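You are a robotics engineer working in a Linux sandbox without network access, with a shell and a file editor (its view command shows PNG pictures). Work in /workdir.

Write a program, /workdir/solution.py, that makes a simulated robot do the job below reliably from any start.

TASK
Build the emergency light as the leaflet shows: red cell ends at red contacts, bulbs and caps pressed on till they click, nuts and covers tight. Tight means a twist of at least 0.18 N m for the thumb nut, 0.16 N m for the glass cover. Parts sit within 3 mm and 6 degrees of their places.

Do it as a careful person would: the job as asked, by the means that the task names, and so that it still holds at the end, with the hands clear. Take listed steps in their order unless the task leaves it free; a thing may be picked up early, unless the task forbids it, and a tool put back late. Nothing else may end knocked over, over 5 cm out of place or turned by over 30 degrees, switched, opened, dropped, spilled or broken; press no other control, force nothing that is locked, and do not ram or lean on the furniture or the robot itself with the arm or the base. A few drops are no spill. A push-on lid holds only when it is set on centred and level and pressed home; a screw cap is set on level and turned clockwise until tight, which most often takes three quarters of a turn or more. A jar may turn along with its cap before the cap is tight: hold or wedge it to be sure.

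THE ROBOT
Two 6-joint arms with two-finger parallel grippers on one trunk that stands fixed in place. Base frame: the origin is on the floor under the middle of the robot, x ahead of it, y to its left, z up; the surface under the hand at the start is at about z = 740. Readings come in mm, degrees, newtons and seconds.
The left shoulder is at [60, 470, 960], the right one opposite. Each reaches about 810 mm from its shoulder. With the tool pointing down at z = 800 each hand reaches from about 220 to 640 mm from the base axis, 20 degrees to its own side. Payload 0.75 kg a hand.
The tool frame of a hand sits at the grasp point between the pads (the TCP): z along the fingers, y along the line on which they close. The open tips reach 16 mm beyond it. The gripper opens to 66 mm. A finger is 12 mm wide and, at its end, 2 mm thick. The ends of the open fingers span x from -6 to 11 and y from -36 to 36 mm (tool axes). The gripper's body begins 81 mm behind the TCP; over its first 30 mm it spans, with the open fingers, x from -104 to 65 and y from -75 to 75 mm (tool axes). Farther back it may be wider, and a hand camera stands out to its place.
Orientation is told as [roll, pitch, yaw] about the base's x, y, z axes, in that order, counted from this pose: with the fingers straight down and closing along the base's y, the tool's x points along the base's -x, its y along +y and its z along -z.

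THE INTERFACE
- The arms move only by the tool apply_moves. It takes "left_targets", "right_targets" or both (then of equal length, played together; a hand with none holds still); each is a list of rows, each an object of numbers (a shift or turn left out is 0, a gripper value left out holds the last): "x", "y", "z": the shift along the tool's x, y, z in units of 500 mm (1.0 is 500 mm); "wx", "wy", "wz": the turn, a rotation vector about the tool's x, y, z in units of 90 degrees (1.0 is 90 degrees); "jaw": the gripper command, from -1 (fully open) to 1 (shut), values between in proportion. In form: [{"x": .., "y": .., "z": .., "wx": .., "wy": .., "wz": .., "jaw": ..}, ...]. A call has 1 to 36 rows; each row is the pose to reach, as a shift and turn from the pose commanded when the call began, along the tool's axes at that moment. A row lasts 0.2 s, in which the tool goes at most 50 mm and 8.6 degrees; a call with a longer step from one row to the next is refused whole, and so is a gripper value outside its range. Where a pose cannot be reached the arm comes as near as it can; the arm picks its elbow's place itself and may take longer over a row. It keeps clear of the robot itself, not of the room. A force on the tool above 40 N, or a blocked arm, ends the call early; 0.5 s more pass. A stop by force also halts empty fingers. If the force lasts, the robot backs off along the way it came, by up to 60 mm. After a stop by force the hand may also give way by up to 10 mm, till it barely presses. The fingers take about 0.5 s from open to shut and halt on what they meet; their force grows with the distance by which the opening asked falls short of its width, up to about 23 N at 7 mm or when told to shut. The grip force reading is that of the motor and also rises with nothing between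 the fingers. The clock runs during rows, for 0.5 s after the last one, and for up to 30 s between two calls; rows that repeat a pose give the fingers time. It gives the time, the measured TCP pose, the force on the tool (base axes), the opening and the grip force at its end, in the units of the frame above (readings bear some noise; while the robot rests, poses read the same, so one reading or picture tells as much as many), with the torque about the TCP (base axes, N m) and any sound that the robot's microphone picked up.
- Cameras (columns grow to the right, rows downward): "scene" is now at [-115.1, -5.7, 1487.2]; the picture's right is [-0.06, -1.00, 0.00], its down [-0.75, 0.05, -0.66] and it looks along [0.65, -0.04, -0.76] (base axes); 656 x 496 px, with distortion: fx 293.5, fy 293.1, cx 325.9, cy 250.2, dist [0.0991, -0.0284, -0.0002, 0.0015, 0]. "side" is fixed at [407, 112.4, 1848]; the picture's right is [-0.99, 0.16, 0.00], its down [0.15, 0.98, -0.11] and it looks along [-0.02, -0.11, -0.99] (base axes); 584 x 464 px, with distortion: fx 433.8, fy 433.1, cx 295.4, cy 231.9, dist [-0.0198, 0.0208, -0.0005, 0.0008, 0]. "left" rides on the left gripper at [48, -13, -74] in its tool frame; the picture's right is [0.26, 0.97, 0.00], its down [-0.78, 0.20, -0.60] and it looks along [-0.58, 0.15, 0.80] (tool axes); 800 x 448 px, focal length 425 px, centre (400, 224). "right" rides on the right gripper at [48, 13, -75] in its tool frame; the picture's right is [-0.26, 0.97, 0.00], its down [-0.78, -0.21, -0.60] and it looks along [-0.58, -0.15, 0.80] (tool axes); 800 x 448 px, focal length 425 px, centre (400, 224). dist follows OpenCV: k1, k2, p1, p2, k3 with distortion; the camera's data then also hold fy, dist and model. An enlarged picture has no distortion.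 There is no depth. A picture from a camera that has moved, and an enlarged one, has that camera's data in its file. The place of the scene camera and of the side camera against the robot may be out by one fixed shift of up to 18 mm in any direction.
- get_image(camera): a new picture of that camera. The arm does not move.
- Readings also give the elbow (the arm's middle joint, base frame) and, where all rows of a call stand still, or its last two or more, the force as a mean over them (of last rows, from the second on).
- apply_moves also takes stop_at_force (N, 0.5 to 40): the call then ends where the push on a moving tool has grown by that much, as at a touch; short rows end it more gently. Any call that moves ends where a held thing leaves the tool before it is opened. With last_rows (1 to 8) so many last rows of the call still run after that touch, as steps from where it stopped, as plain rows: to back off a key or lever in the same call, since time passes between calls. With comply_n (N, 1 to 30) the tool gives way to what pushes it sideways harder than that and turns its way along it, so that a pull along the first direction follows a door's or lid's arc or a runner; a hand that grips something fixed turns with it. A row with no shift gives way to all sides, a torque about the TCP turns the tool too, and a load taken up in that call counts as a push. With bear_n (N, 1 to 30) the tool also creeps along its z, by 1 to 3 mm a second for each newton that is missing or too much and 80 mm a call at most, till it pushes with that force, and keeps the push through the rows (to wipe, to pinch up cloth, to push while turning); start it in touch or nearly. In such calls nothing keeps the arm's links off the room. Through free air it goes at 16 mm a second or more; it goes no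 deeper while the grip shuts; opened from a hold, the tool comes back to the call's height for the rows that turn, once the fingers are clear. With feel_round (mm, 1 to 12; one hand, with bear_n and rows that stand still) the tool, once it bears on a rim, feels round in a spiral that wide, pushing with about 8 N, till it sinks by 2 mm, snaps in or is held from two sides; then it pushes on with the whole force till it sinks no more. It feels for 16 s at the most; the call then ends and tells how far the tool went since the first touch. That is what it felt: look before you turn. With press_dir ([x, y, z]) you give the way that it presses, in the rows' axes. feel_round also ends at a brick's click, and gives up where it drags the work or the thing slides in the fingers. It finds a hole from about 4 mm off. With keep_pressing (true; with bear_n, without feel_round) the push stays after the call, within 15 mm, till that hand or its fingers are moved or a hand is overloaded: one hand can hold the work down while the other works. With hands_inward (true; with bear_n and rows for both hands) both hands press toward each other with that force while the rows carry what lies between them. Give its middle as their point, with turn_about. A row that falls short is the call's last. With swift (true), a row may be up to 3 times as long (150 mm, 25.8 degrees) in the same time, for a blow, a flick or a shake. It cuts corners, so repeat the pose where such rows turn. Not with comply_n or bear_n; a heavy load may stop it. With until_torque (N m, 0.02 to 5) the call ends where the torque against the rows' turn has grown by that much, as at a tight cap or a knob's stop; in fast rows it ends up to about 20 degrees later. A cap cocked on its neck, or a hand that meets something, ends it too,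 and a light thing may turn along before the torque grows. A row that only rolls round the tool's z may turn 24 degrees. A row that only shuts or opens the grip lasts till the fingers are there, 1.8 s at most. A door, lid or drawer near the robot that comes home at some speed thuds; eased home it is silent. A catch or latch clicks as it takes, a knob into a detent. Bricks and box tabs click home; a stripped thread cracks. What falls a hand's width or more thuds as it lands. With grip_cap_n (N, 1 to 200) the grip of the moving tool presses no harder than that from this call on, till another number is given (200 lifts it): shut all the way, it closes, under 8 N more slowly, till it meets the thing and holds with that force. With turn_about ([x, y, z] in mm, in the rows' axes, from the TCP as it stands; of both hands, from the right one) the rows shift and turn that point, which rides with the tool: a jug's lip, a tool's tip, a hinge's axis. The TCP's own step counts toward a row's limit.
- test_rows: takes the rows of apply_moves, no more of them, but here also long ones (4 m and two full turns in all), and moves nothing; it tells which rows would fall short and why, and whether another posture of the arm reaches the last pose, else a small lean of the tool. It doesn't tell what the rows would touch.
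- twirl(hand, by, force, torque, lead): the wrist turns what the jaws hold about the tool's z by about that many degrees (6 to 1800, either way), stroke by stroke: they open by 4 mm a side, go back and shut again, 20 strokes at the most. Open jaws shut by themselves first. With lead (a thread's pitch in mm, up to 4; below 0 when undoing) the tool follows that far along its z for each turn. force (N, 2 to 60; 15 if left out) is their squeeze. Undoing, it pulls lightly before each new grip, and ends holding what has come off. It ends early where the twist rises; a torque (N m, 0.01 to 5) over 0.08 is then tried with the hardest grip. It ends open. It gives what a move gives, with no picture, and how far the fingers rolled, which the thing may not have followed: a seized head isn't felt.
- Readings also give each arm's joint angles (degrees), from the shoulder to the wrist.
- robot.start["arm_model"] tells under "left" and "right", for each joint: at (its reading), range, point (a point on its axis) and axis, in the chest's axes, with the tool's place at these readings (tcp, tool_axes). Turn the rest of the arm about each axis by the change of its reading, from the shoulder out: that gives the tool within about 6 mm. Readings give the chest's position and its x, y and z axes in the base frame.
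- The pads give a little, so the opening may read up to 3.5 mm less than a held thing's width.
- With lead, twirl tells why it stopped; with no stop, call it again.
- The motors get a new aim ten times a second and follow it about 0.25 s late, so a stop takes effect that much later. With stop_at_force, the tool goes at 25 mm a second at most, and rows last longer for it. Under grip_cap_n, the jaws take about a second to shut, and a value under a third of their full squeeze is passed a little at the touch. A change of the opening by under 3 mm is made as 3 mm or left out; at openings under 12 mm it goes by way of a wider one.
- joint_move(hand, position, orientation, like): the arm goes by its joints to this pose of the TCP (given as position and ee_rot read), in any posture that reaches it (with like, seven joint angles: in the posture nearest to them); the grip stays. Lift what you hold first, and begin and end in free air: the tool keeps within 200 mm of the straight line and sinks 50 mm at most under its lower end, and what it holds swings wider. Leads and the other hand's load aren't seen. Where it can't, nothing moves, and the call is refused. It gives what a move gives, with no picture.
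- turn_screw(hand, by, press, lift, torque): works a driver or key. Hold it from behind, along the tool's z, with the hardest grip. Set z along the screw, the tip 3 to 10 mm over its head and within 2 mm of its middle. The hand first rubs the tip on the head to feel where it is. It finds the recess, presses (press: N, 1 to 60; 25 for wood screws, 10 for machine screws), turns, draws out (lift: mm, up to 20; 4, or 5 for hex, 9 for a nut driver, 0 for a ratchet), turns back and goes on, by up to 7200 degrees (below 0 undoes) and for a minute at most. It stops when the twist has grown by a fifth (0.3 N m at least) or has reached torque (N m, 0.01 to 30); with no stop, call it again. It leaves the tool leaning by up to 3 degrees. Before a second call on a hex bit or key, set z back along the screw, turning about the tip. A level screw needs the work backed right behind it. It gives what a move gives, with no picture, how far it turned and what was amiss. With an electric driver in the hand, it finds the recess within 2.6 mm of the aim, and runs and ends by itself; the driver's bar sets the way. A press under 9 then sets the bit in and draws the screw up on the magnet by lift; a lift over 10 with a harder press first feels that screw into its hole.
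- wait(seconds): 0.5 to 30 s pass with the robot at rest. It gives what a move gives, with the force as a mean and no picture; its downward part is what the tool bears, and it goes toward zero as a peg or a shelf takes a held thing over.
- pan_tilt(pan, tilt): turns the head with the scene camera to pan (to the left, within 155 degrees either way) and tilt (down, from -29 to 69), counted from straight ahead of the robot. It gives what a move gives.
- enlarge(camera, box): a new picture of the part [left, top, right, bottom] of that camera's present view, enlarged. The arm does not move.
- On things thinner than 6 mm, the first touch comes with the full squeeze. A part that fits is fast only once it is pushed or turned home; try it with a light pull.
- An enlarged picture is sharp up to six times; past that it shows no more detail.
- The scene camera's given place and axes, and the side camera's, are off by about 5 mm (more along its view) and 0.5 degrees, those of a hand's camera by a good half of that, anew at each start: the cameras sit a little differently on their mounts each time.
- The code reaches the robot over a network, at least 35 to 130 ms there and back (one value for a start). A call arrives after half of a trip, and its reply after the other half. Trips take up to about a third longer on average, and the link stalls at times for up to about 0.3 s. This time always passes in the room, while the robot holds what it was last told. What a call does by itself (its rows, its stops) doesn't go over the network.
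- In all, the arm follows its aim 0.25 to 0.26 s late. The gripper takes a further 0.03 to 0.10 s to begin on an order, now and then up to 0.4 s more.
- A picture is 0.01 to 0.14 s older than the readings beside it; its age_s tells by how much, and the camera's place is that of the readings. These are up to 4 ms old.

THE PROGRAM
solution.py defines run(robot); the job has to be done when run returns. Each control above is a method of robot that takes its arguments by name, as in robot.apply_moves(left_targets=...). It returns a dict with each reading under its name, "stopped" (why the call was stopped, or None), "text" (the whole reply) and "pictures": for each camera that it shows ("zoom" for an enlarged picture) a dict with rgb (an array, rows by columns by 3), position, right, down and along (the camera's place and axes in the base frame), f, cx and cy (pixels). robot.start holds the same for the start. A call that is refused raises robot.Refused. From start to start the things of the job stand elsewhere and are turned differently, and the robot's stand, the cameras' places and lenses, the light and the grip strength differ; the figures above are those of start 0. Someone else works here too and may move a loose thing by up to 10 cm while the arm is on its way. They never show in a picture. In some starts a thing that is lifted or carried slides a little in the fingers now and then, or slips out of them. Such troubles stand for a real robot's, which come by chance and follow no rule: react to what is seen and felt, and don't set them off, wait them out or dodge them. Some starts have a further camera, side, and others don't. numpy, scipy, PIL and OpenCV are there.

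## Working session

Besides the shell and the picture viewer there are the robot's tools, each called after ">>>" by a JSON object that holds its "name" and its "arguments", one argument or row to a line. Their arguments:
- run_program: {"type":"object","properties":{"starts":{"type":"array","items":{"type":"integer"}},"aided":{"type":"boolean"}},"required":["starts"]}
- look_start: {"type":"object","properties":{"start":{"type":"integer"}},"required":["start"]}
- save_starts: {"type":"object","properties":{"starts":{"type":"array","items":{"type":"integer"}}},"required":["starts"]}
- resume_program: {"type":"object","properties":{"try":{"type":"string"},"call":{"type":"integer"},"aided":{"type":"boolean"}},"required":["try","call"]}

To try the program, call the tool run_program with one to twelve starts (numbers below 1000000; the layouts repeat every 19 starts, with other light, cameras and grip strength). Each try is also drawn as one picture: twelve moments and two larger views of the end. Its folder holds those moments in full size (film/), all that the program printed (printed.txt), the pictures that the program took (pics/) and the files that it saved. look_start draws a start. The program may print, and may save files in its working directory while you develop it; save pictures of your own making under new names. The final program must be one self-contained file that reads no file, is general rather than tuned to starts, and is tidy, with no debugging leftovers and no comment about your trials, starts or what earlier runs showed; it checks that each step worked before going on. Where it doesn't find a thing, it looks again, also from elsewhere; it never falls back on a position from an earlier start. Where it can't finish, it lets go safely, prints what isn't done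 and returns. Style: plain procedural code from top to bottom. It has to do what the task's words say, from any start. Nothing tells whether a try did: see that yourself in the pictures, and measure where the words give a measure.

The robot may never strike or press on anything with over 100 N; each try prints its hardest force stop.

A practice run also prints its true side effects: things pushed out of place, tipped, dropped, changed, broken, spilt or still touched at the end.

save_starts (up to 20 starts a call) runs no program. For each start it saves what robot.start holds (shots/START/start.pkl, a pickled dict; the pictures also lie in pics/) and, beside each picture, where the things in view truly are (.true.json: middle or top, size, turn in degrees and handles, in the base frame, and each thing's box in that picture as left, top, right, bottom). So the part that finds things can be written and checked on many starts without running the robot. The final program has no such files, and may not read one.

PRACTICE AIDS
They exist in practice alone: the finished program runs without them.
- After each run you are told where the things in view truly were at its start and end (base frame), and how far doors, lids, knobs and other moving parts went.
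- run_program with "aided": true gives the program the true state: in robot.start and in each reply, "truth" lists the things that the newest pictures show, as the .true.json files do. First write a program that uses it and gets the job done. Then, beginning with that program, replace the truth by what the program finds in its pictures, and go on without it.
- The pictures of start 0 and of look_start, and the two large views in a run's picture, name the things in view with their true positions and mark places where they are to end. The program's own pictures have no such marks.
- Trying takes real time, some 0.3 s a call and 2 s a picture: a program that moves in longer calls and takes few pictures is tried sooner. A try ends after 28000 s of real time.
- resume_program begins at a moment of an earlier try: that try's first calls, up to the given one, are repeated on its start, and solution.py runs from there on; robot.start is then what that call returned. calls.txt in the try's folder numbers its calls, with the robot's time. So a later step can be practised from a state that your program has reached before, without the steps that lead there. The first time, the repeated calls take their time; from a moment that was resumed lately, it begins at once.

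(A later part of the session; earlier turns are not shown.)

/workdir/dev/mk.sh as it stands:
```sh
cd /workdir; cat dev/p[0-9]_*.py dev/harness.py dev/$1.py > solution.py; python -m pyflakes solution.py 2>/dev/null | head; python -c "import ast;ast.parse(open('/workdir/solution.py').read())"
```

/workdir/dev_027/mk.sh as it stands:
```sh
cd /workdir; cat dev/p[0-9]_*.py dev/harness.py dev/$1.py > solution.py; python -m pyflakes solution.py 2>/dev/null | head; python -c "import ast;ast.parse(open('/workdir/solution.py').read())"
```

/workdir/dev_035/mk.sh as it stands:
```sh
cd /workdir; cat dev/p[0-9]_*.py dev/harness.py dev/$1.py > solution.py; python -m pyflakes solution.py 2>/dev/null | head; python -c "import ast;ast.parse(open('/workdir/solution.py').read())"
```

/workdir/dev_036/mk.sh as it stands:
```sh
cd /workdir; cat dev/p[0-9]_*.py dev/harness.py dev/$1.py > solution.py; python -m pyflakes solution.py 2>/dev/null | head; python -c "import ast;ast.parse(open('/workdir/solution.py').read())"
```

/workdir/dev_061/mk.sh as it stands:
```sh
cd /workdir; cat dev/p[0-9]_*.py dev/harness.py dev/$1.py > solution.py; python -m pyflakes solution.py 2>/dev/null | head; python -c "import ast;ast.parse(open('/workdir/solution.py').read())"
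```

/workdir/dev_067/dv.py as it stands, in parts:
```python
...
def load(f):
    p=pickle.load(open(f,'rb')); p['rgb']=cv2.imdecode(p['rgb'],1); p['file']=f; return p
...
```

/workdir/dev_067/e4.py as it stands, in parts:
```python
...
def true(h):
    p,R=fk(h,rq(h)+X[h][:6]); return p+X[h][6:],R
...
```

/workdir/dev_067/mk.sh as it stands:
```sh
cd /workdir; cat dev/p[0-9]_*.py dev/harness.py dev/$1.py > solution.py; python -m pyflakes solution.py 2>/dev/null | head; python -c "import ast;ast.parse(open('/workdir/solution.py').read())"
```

View /workdir/v.png

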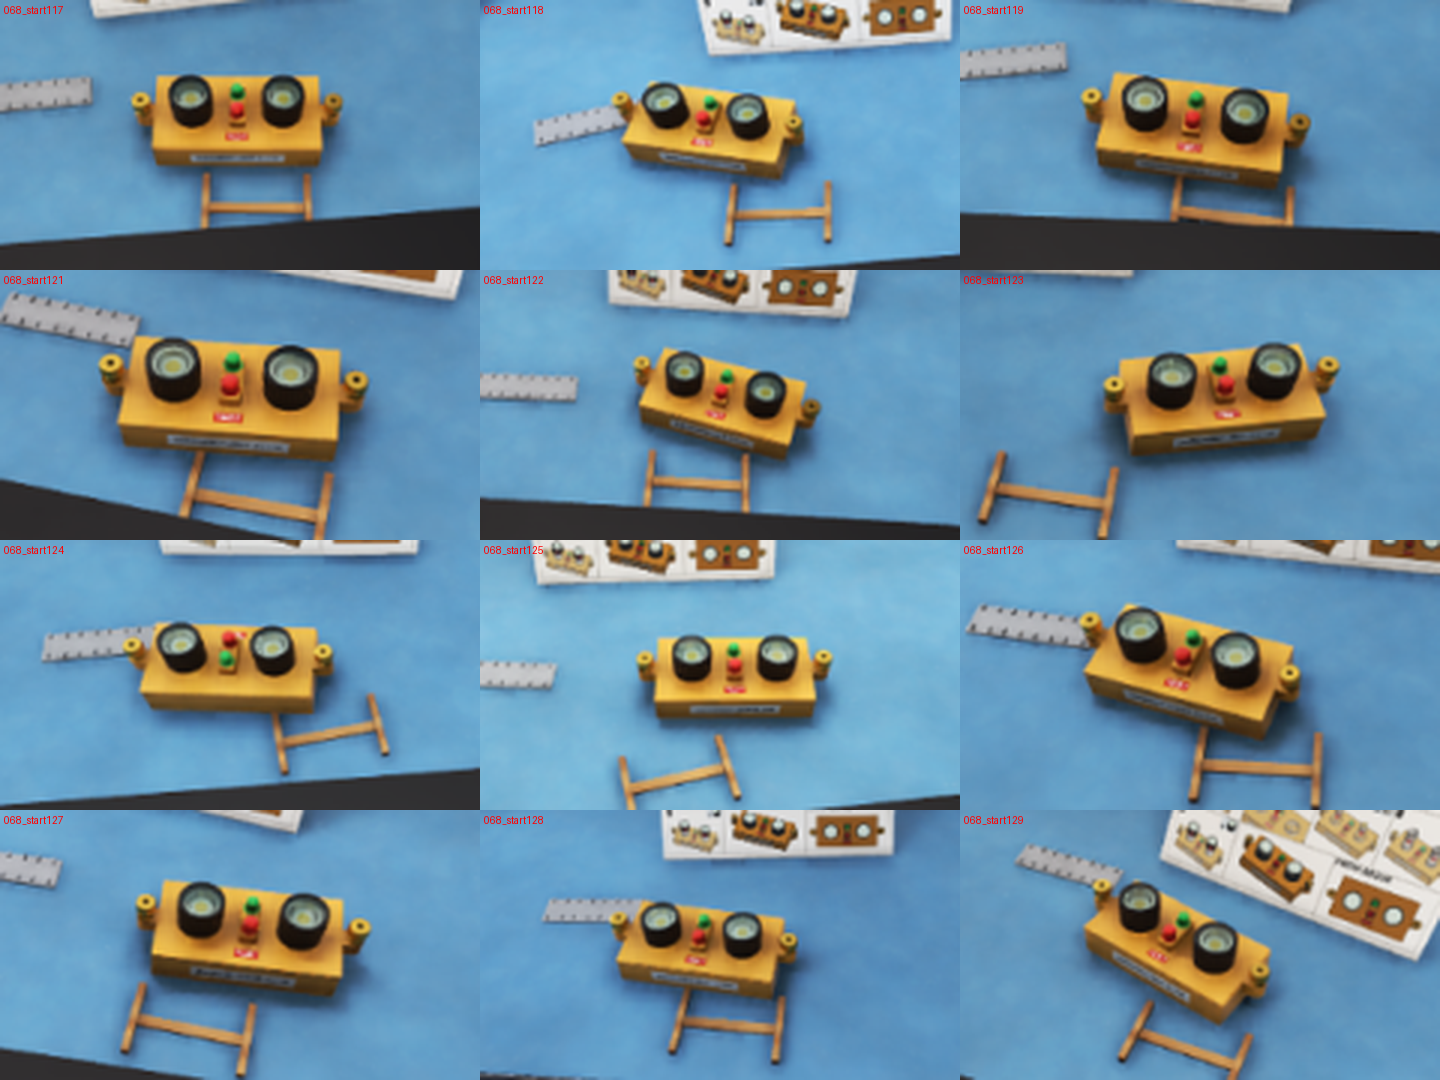

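```bash
cd /workdir && cat dev/p3_shapes.py; grep -n "def alike" -A14 dev/p*.py; ls v | head -50
```

```text
# ---------------------------------------------------------------- the things of the job, in mm

FLOOR_Z, WALL_Z, STUD_X, LAMP_X, PEG_Y, PLATE_Z, BLOCK_Z = 12.6, 44.0, 130.0, 62.0, 16.0, 4.0, 19.9
CELL_X = (-86.0, -53.0, -20.0, 13.0)
POCKETS = {'surge module': (83.0, 28.0, 11.6, 14.6), 'mains terminal': (83.0, -26.0, 11.6, 18.6), 'charger module': (46.0, 0.0, 9.6, 35.6)}
ALONG_X = frame(turn(y=90), (0, 0, 9))


def housing_shape():
    solids = [box(FLOOR, 0, 0, 4.5, FLOOR_Z, 111, 56)]
    for s in (-1, 1):
        solids += [box(ORANGE, 0, 58 * s, 4, WALL_Z, 115, 2), box(ORANGE, 113 * s, 0, 4, WALL_Z, 2, 60),
                   box(ORANGE, 122.5 * s, 0, 30.5, WALL_Z, 7.5, 12), tube(ORANGE, STUD_X * s, 0, 30.5, WALL_Z, 12),
                   tube(STEEL, STUD_X * s, 0, WALL_Z, 59.8, 3)]
        for i, x in enumerate(CELL_X):
            solids.append(box(RED if (s > 0) == (i % 2 == 0) else BLACK, x, 36.27 * s, FLOOR_Z, FLOOR_Z + 14.4, 7.56, 2.65))
            solids += [box(BLACK, x + side, 22 * s, FLOOR_Z, FLOOR_Z + 8.7, 1.25, 2.7) for side in (-10.9, 10.9)]
        for x, y, a, b in POCKETS.values():
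            solids += [box(BLACK, x + (a + 0.87) * s, y, FLOOR_Z, FLOOR_Z + 4.05, 0.87, b + 1.73),
                       box(BLACK, x, y + (b + 0.87) * s, FLOOR_Z, FLOOR_Z + 4.05, a + 1.73, 0.87)]
    return solids


def plate_shape():
    solids = [box(ORANGE, 0, 0, 0, PLATE_Z, 115, 60), box(ORANGE, 0, 0, PLATE_Z, BLOCK_Z, 12, 28), box(RED, 0, -42.2, PLATE_Z, PLATE_Z + 0.1, 15, 6)]
    for s in (-1, 1):
        solids += [box(ORANGE, 120.6 * s, 0, 0, PLATE_Z, 5.6, 12), tube(ORANGE, STUD_X * s, 0, 0, PLATE_Z, 12, 4),
                   box(ORANGE, 128.1 * s, 7.9, 0, PLATE_Z, 1.9, 4.1), box(ORANGE, 128.1 * s, -7.9, 0, PLATE_Z, 1.9, 4.1),
                   tube(ORANGE, LAMP_X * s, 0, PLATE_Z, 13.7, 24, 21.3), tube(STEEL, LAMP_X * s, 0, 13.7, 13.8, 24, 21.3),
                   tube(WHITE, LAMP_X * s, 0, PLATE_Z, 11, 6), tube(STEEL, 0, PEG_Y * s, BLOCK_Z, 25.6, 3.4),
                   tube(GREEN if s > 0 else RED, 0, PEG_Y * s, BLOCK_Z, BLOCK_Z + 0.1, 10.4)]
    return solids


def part(solids, half, height, keys, count, fold, model=np.eye(4), rough=None):
    """Half sizes and height as it stands, telling materials, how many there are, and after how many degrees it looks the same."""
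    return dict(solids=np.array(solids, float), rough=np.array(rough or solids, float), half=half, height=height, keys=keys, count=count, fold=fold, model=model)


CAP_HOLE = [tube(BLACK, 0, 0, -0.1, 0, 4.6)]
KINDS = {
    'housing': part(housing_shape(), (142, 60), 44, [ORANGE, FLOOR], 1, 360),
    'front plate': part(plate_shape(), (142, 60), 20, [ORANGE], 1, 360),
    'cell': part([tube(TABLE, 0, 0, -32.4, -32.3, 8.9), tube(GREEN, 0, 0, -32.3, 20.6, 9), tube(RED, 0, 0, 20.6, 32.3, 9)],
                 (32.5, 9), 18, [GREEN], 4, 360, ALONG_X),
    'charger module': part([box(BLACK, 0, 0, 0, 27.3, 8.95, 34.95)], (9, 35), 28, [BLACK], 1, 180),
    'surge module': part([box(BLUE, 0, 0, 0, 23.5, 10.8, 13.75)], (11, 14), 24, [BLUE], 1, 180),
    'mains terminal': part([box(WHITE, 0, 0, 0, 17.9, 10.9, 17.9)]
                           + [tube(BRASS, x, y, 17.9, 18.6, 3.2) for x in (-5, 5) for y in (-11, 0, 11)],
                           (11, 18), 18, [WHITE], 1, 180),
    'thumb nut': part([tube(BRASS, 0, 0, z0, z1, radius, 3.7) for z0, z1, radius in ((13, 23.5, 12.55), (2.5, 13, 7.3), (0, 2.5, 8.9))]
                      + [tube(BLACK, 0, 0, 0.1, 23.4, 3.7)], (12.8, 12.8), 24, [BRASS], 2, 0),
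    'green cap': part([tube(GREEN, 0, 0, z0, z1, radius) for z0, z1, radius in
                       ((0, 11.7, 7.8), (11.7, 13.5, 7.1), (13.5, 15.1, 5.9), (15.1, 16.1, 4.4), (16.1, 16.8, 2.5))] + CAP_HOLE, (7.8, 7.8), 17, [GREEN], 1, 0),
    'red cap': part([tube(RED, 0, 0, 0, 11.8, 9.5), tube(RED, 0, 0, 11.8, 14.8, 7.5)] + CAP_HOLE, (9.5, 9.5), 15, [RED], 1, 0),
    'bulb': part([tube(WHITE, 0, 0, 0, 25.8, 14.85), tube(YELLOW, 0, 0, 25.8, 25.9, 8.25)], (15, 15), 26, [WHITE, YELLOW], 2, 0),
    'reflector': part([tube(MIRROR, 0, 0, 0, 33.9, 20.8, 19.9), tube(SHADE, 0, 0, 0, 33.9, 19.9, 18.95), tube(STEEL, 0, 0, 33.9, 34, 20.8, 18.95),
                       tube(SHADE, 0, 0, 0, 1, 18.95, 16.8)],
                      (20.5, 20.5), 34, [SHADE, BLACK], 2, 0, rough=[tube(TABLE, 0, 0, 0, 33.9, 19.4), tube(SHADE, 0, 0, 33.9, 34, 19.4)]),
    'glass cover': part([tube(BLACK, 0, 0, 0, 20, 28.0, 24.2), tube(BLACK, 0, 0, 20, 39.9, 28.4, 23.2), tube(GLASS, 0, 0, 39.9, 40, 23.9),
                         tube(GLASS, 0, 0, 36.5, 36.6, 23.6)],
                        (28.5, 28.5), 40, [BLACK, GLASS], 2, 0)}

# A finger as two convex pieces: the blade and the knuckle, with y counted from its gripping face.
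FINGER = (np.array([(x, y, 16) for x in (-3.3, 8.5) for y in (0, 2)]
                   + [(x, y, -55) for x in (-16.5, 26) for y in (0.5, 27)], float),
          np.array([(23, 3, -38.5), (23, 15, -38.5), (34, 3, -58), (34, 48, -58), (-10, 3, -55), (-10, 34, -55)], float))


def finger_outlines(view, T, gap):
    return [cv2.convexHull(project(view, carry(T, (piece + (0, gap / 2, 0)) * (1, s, 1))).astype(np.float32))[:, 0]
            for piece in FINGER for s in (-1, 1)]
dev/p7_plan.py:73:def alike(name, T):
dev/p7_plan.py-74-    """The poses in which a thing looks as it does in this one."""
dev/p7_plan.py-75-    return turned(T, range(0, 360, KINDS[name]['fold'] or 15))
dev/p7_plan.py-76-
dev/p7_plan.py-77-
dev/p7_plan.py-78-def hover_over(T, name):
dev/p7_plan.py-79-    """Where the hand looks at a thing before it takes it: with the fingertips clear of its top, and both its ends in view."""
dev/p7_plan.py-80-    back, aside = KINDS[name]['height'] - GRIP_HEIGHT[name] + 28, np.clip(max(KINDS[name]['half']) - 20, 0, 15)
dev/p7_plan.py-81-    return shifted(T, (UP - T[:3, 2]) / (1 - T[2, 2]) * back + T[:3, 0] * (aside, aside, 0))
dev/p7_plan.py-82-
dev/p7_plan.py-83-
dev/p7_plan.py-84-def strain(hand, T, heavy=False):
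dev/p7_plan.py-85-    """A cost for the posture, which is endless out of reach.
dev/p7_plan.py-86-
dev/p7_plan.py-87-    A stretched arm or a straight wrist moves badly, the more so under load. A pose in which a step has failed is shunned too.
a.png
b.png
o1.txt
o2.txt
```

```bash
cd /workdir && ls runs/068_start125/pics | grep png | head -30; python - <<'EOF'
import json,glob
for f in glob.glob('/workdir/shots/*/pics/*scene.true.json')[:1] + glob.glob('/workdir/start0/pics/*true*')[:1]:
    d=json.load(open(f)); print(f)
    for t in (d if isinstance(d,list) else d.get('things',d)):
        print(str(t)[:260])
EOF
```

```text
000_left.png
000_right.png
000_scene.png
000_side.png
004_zoom.png
005_zoom.png
006_zoom.png
007_zoom.png
008_zoom.png
009_zoom.png
012_left.png
015_left.png
017_left.png
020_left.png
022_left.png
025_left.png
027_left.png
030_left.png
032_left.png
036_right.png
039_right.png
042_right.png
044_right.png
047_right.png
050_right.png
053_right.png
056_right.png
059_right.png
062_zoom.png
063_zoom.png
/workdir/shots/3/pics/000_scene.true.json
{'name': 'emergency light housing', 'centre': [425.0, -50.0, 770.0], 'size': [284.0, 120.0, 60.0], 'yaw': -90.0, 'tilt': 0, 'foot_top_z': [740.0, 800.0], 'box': [286, 177, 373, 217]}
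{'name': 'battery cell', 'centre': [367.0, 320.0, 749.0], 'size': [65.0, 18.0, 18.0], 'yaw': -97.0, 'tilt': 0, 'foot_top_z': [740.0, 758.0], 'box': [204, 215, 227, 222]}
{'name': 'battery cell', 'centre': [218.0, 149.0, 749.0], 'size': [65.0, 18.0, 18.0], 'yaw': 12.0, 'tilt': 0, 'foot_top_z': [740.0, 758.0], 'box': [263, 246, 270, 257]}
{'name': 'battery cell', 'centre': [465.0, 244.0, 754.0], 'size': [65.0, 18.0, 18.0], 'yaw': 2.0, 'tilt': 0, 'foot_top_z': [745.0, 763.0], 'box': [238, 183, 245, 202]}
{'name': 'battery cell', 'centre': [467.0, 202.0, 754.0], 'size': [65.0, 18.0, 18.0], 'yaw': 2.0, 'tilt': 0, 'foot_top_z': [745.0, 763.0], 'box': [251, 183, 258, 200]}
{'name': 'charger module', 'centre': [541.0, -23.0, 754.0], 'size': [18.0, 70.0, 28.0], 'yaw': 92.0, 'tilt': 0, 'foot_top_z': [740.0, 768.0], 'box': [316, 162, 323, 179]}
{'name': 'mains terminal', 'centre': [523.0, 19.0, 749.0], 'size': [22.0, 36.0, 19.0], 'yaw': -78.0, 'tilt': 0, 'foot_top_z': [740.0, 759.0], 'box': [304, 171, 312, 179]}
{'name': 'surge module', 'centre': [538.0, 221.0, 752.0], 'size': [22.0, 28.0, 24.0], 'yaw': 27.0, 'tilt': 0, 'foot_top_z': [740.0, 764.0], 'box': [244, 170, 256, 182]}
{'name': 'front plate', 'centre': [273.0, -37.0, 765.0], 'size': [284.0, 120.0, 26.0], 'yaw': -95.0, 'tilt': 0, 'foot_top_z': [752.0, 778.0], 'box': [283, 220, 374, 255]}
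{'name': 'spot reflector', 'centre': [556.0, -118.0, 757.0], 'size': [41.0, 41.0, 34.0], 'yaw': -171.0, 'tilt': 0, 'foot_top_z': [740.0, 774.0], 'box': [340, 160, 352, 175]}
{'name': 'spot reflector', 'centre': [318.0, -410.0, 757.0], 'size': [41.0, 41.0, 34.0], 'yaw': 74.0, 'tilt': 0, 'foot_top_z': [740.0, 774.0], 'box': [436, 210, 454, 227]}
{'name': 'thumb nut', 'centre': [321.0, 152.0, 752.0], 'size': [26.0, 26.0, 24.0], 'yaw': 75.0, 'tilt': 0, 'foot_top_z': [740.0, 764.0], 'box': [263, 222, 272, 232]}
{'name': 'spot bulb', 'centre': [369.0, -235.0, 753.0], 'size': [30.0, 30.0, 26.0], 'yaw': -12.0, 'tilt': 0, 'foot_top_z': [740.0, 766.0], 'box': [381, 204, 392, 215]}
{'name': 'glass cover', 'centre': [529.0, -292.0, 760.0], 'size': [57.0, 57.0, 40.0], 'yaw': -25.0, 'tilt': 0, 'foot_top_z': [740.0, 780.0], 'box': [387, 160, 406, 180]}
{'name': 'thumb nut', 'centre': [260.0, 206.0, 752.0], 'size': [26.0, 26.0, 24.0], 'yaw': 104.0, 'tilt': 0, 'foot_top_z': [740.0, 764.0], 'box': [244, 240, 253, 250]}
{'name': 'spot bulb', 'centre': [444.0, -269.0, 753.0], 'size': [30.0, 30.0, 26.0], 'yaw': -88.0, 'tilt': 0, 'foot_top_z': [740.0, 766.0], 'box': [387, 185, 398, 197]}
```

```bash
cd /workdir && python - <<'EOF'
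from PIL import Image
import glob
fs=['runs/068_start125/pics/00%d_zoom.png'%i for i in range(4,10)]
ims=[Image.open(f).convert('RGB') for f in fs]
print([i.size for i in ims])
W,H=ims[0].size
s=Image.new('RGB',(W*3,H*2))
for k,i in enumerate(ims): s.paste(i,(k%3*W,k//3*H))
s.thumbnail((1500,1000)); s.save('v.png')
EOF
ls pics | head -20; ls runs | head -20
```

```text
[(656, 502), (656, 502), (656, 502), (656, 502), (656, 502), (656, 502)]
030_start0
031_start0
032_start0
033_start0
034_start22
034_start25
034_start27
034_start28
034_start30
034_start39
035_start21
035_start23
035_start26
035_start29
035_start31
035_start32
035_start33
035_start43
036_start34
036_start35
```

View /workdir/v.png

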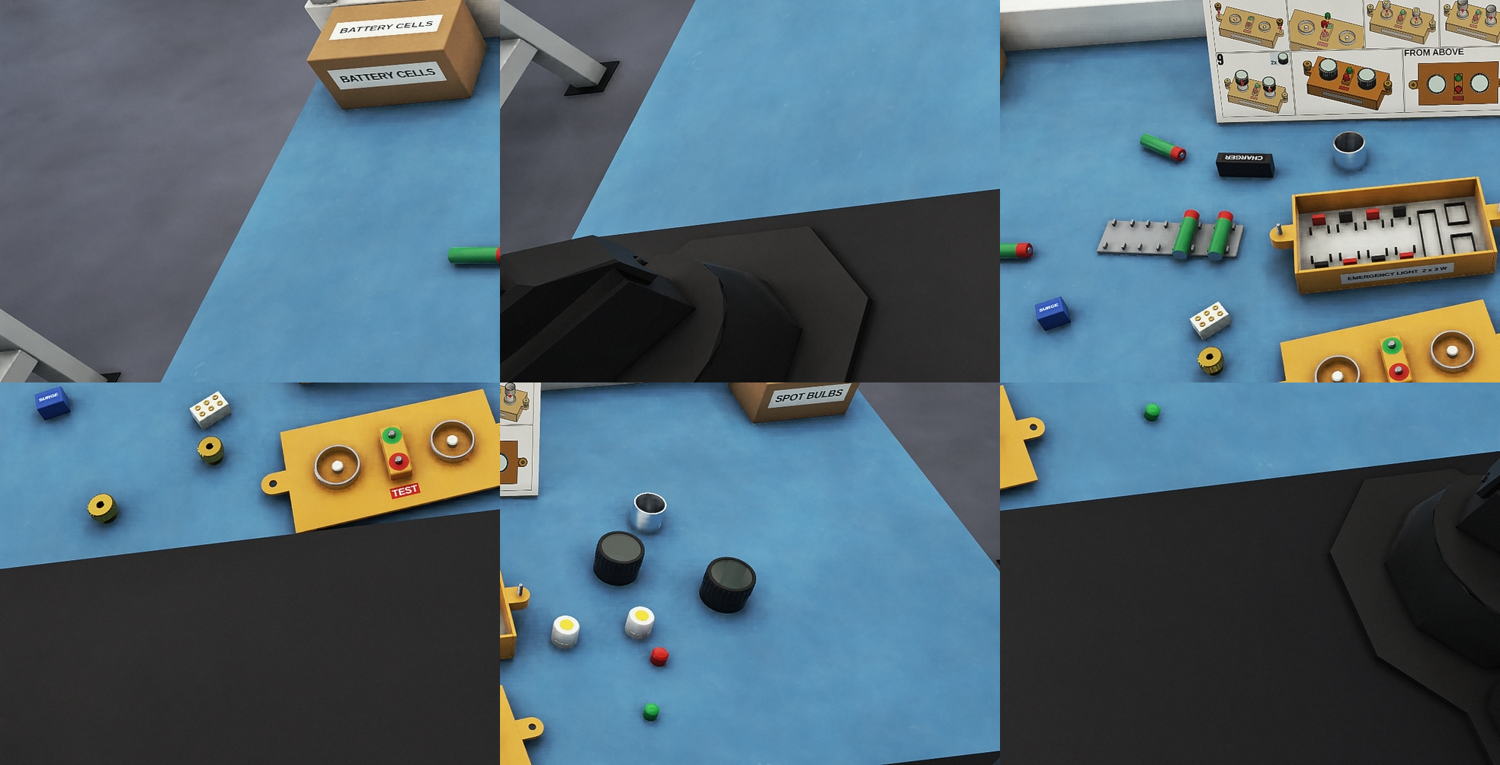

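```bash
cd /workdir && cat > solution.py <<'EOF'
import numpy as np
from PIL import Image
def run(robot):
    robot.apply_moves(left_targets=[dict(y=0.08*(i+1)) for i in range(7)], right_targets=[dict(y=-0.06*(i+1)) for i in range(7)])
    robot.enlarge(camera='scene', box=[270, 70, 400, 170])
    robot.enlarge(camera='scene', box=[310, 85, 380, 135])
    robot.enlarge(camera='side', box=[180, 40, 420, 200])
EOF
python - <<'EOF'
from PIL import Image
Image.open('/workdir/start0/pics/000_scene.png').save('/workdir/v.png')
EOF
```

```text
(no output)
```

View /workdir/v.png

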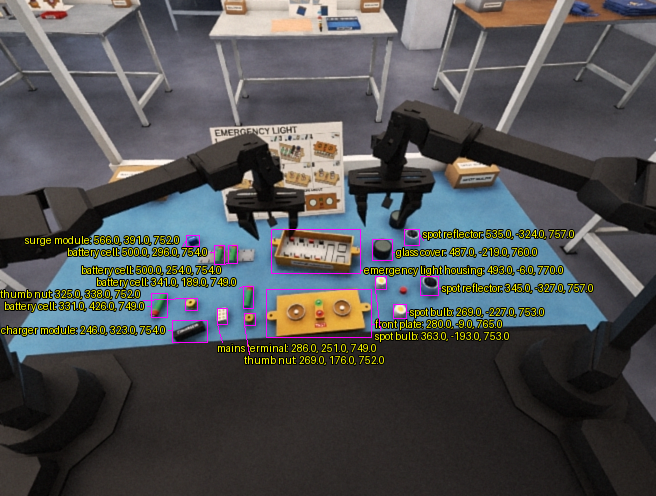

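```bash
cd /workdir && cat > solution.py <<'EOF'
def run(robot):
    robot.apply_moves(left_targets=[dict(y=0.08*(i+1)) for i in range(9)], right_targets=[dict(y=-0.06*(i+1)) for i in range(9)])
    robot.enlarge(camera='scene', box=[205, 115, 350, 225])
    robot.enlarge(camera='scene', box=[240, 120, 345, 175])
EOF
```

```text
(no output)
```

>>> {"name": "run_program", "arguments": {
  "starts": [0],
  "aided": true
}}

```text
start 0: the program ran to its end; ended at 3 s after 3 calls; force stops 0; side effects: none; picture: runs/069_start0/film.png
truly, at the start (base frame, mm): emergency light housing middle [493.0, -6.0, 770.0], turned -102.0 degrees; battery cell middle [331.0, 426.0, 749.0], turned 174.0 degrees; battery cell middle [500.0, 296.0, 754.0], turned 0.0 degrees; battery cell middle [500.0, 254.0, 754.0], turned 0.0 degrees; battery cell middle [341.0, 189.0, 749.0], turned -2.0 degrees; charger module middle [246.0, 323.0, 754.0], turned -158.0 degrees; mains terminal middle [286.0, 251.0, 749.0], turned -81.0 degrees; surge module middle [566.0, 391.0, 752.0], turned 28.0 degrees; front plate middle [280.0, -9.0, 765.0], turned -88.0 degrees; spot reflector middle [345.0, -327.0, 757.0], turned -176.0 degrees; spot reflector middle [535.0, -324.0, 757.0], turned 98.0 degrees; thumb nut middle [269.0, 176.0, 752.0], turned 88.0 degrees; spot bulb middle [363.0, -193.0, 753.0], turned -20.0 degrees; glass cover middle [487.0, -219.0, 760.0], turned -73.0 degrees; thumb nut middle [325.0, 338.0, 752.0], turned 99.0 degrees; spot bulb middle [269.0, -227.0, 753.0], turned -85.0 degrees
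truly, at the end (base frame, mm): emergency light housing middle [493.0, -6.0, 770.0], turned -102.0 degrees; battery cell middle [331.0, 426.0, 749.0], turned 174.0 degrees; battery cell middle [500.0, 296.0, 754.0], turned 0.0 degrees; battery cell middle [500.0, 254.0, 754.0], turned 0.0 degrees; battery cell middle [341.0, 189.0, 749.0], turned -2.0 degrees; charger module middle [246.0, 323.0, 754.0], turned -158.0 degrees; mains terminal middle [286.0, 251.0, 749.0], turned -81.0 degrees; surge module middle [566.0, 391.0, 752.0], turned 28.0 degrees; front plate middle [280.0, -9.0, 765.0], turned -88.0 degrees; spot reflector middle [345.0, -327.0, 757.0], turned -176.0 degrees; spot reflector middle [535.0, -324.0, 757.0], turned 98.0 degrees; thumb nut middle [269.0, 176.0, 752.0], turned 88.0 degrees; spot bulb middle [363.0, -193.0, 753.0], turned -20.0 degrees; glass cover middle [487.0, -219.0, 760.0], turned -73.0 degrees; thumb nut middle [325.0, 338.0, 752.0], turned 99.0 degrees; spot bulb middle [269.0, -227.0, 753.0], turned -85.0 degrees
```

```bash
cd /workdir && cp final.py solution.py && python - <<'EOF'
from PIL import Image
import glob
fs=sorted(glob.glob('runs/069_start0/pics/*zoom.png'))
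ims=[Image.open(f).convert('RGB') for f in fs]
print([i.size for i in ims])
a=ims[0]; b=ims[1].resize((ims[1].width*2,ims[1].height*2),Image.LANCZOS)
s=Image.new('RGB',(max(a.width,b.width),a.height+b.height)); s.paste(a,(0,0)); s.paste(b,(0,a.height)); s.save('v.png')
EOF
```

```text
[(656, 502), (656, 502)]
```

View /workdir/v.png

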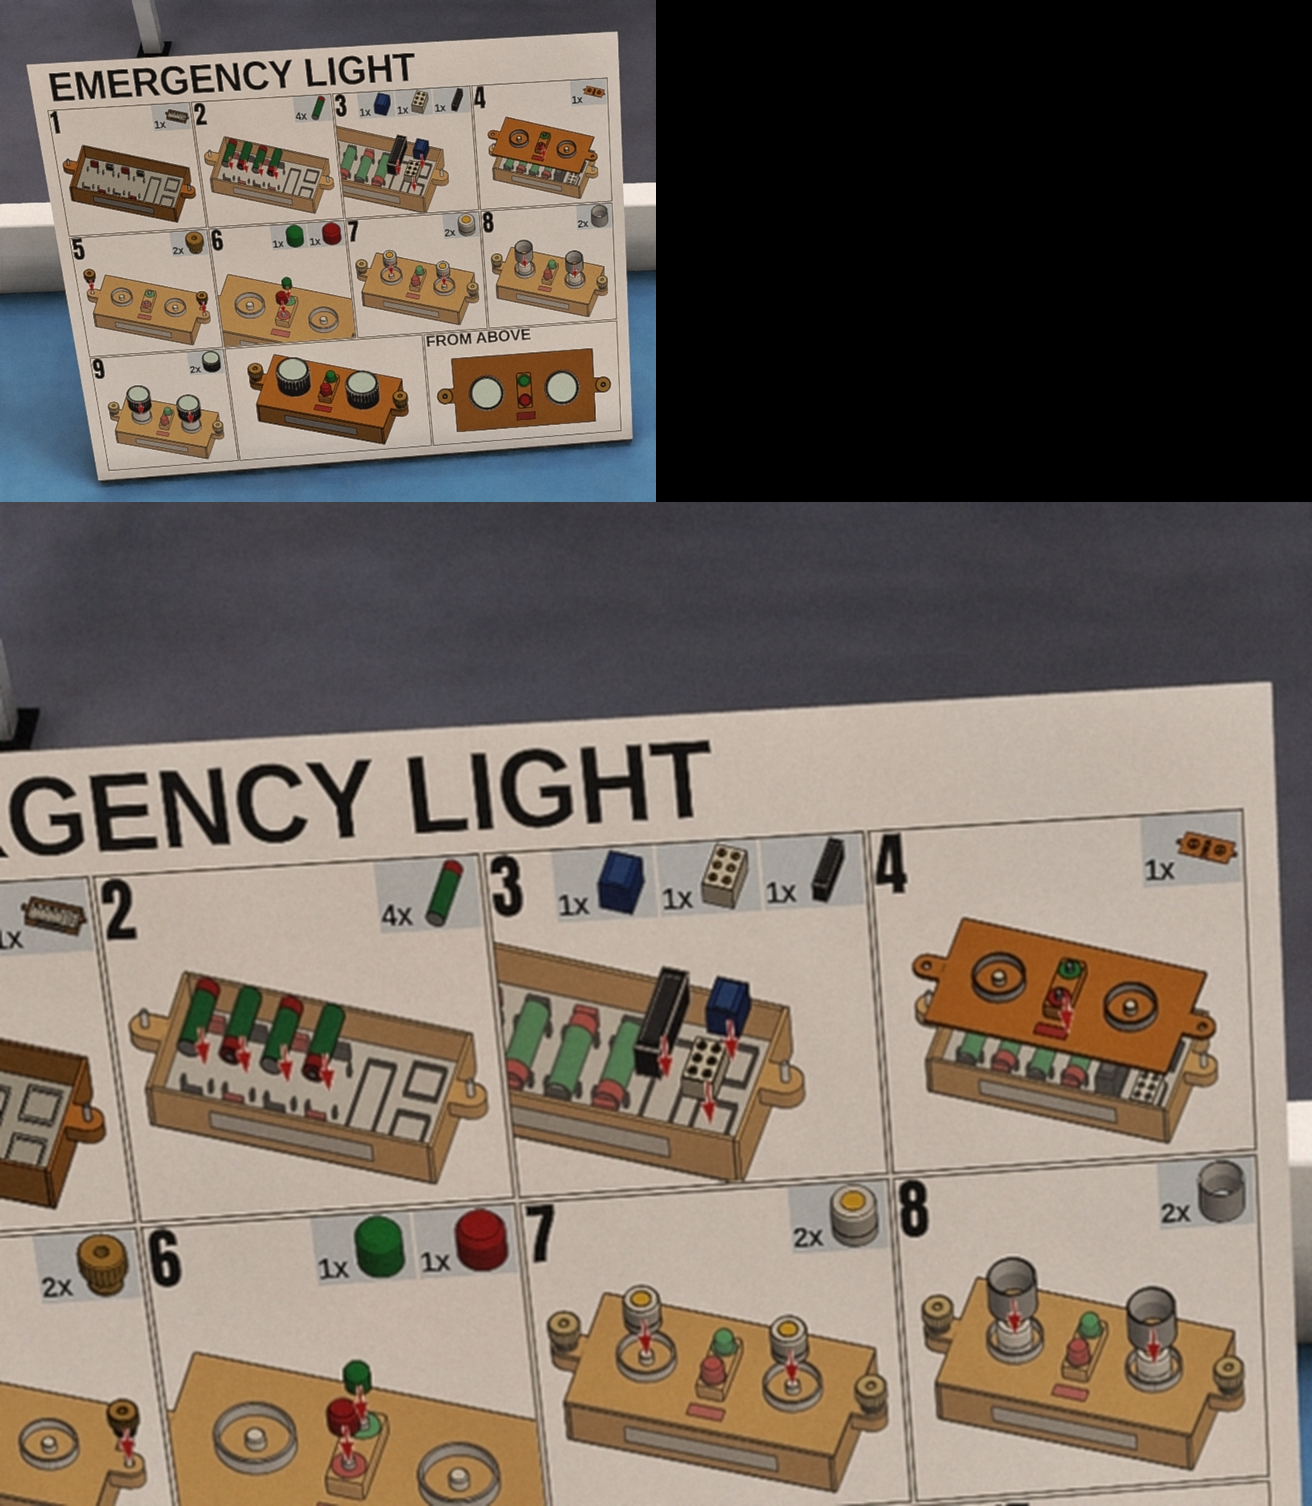

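```bash
cd /workdir && sh dev/mk.sh full && wc -l solution.py && df -h /workdir | tail -1 && du -sh runs
```

```text
2375 solution.py
/dev/vda        252G   33G   49G  40% /
31G	runs
```

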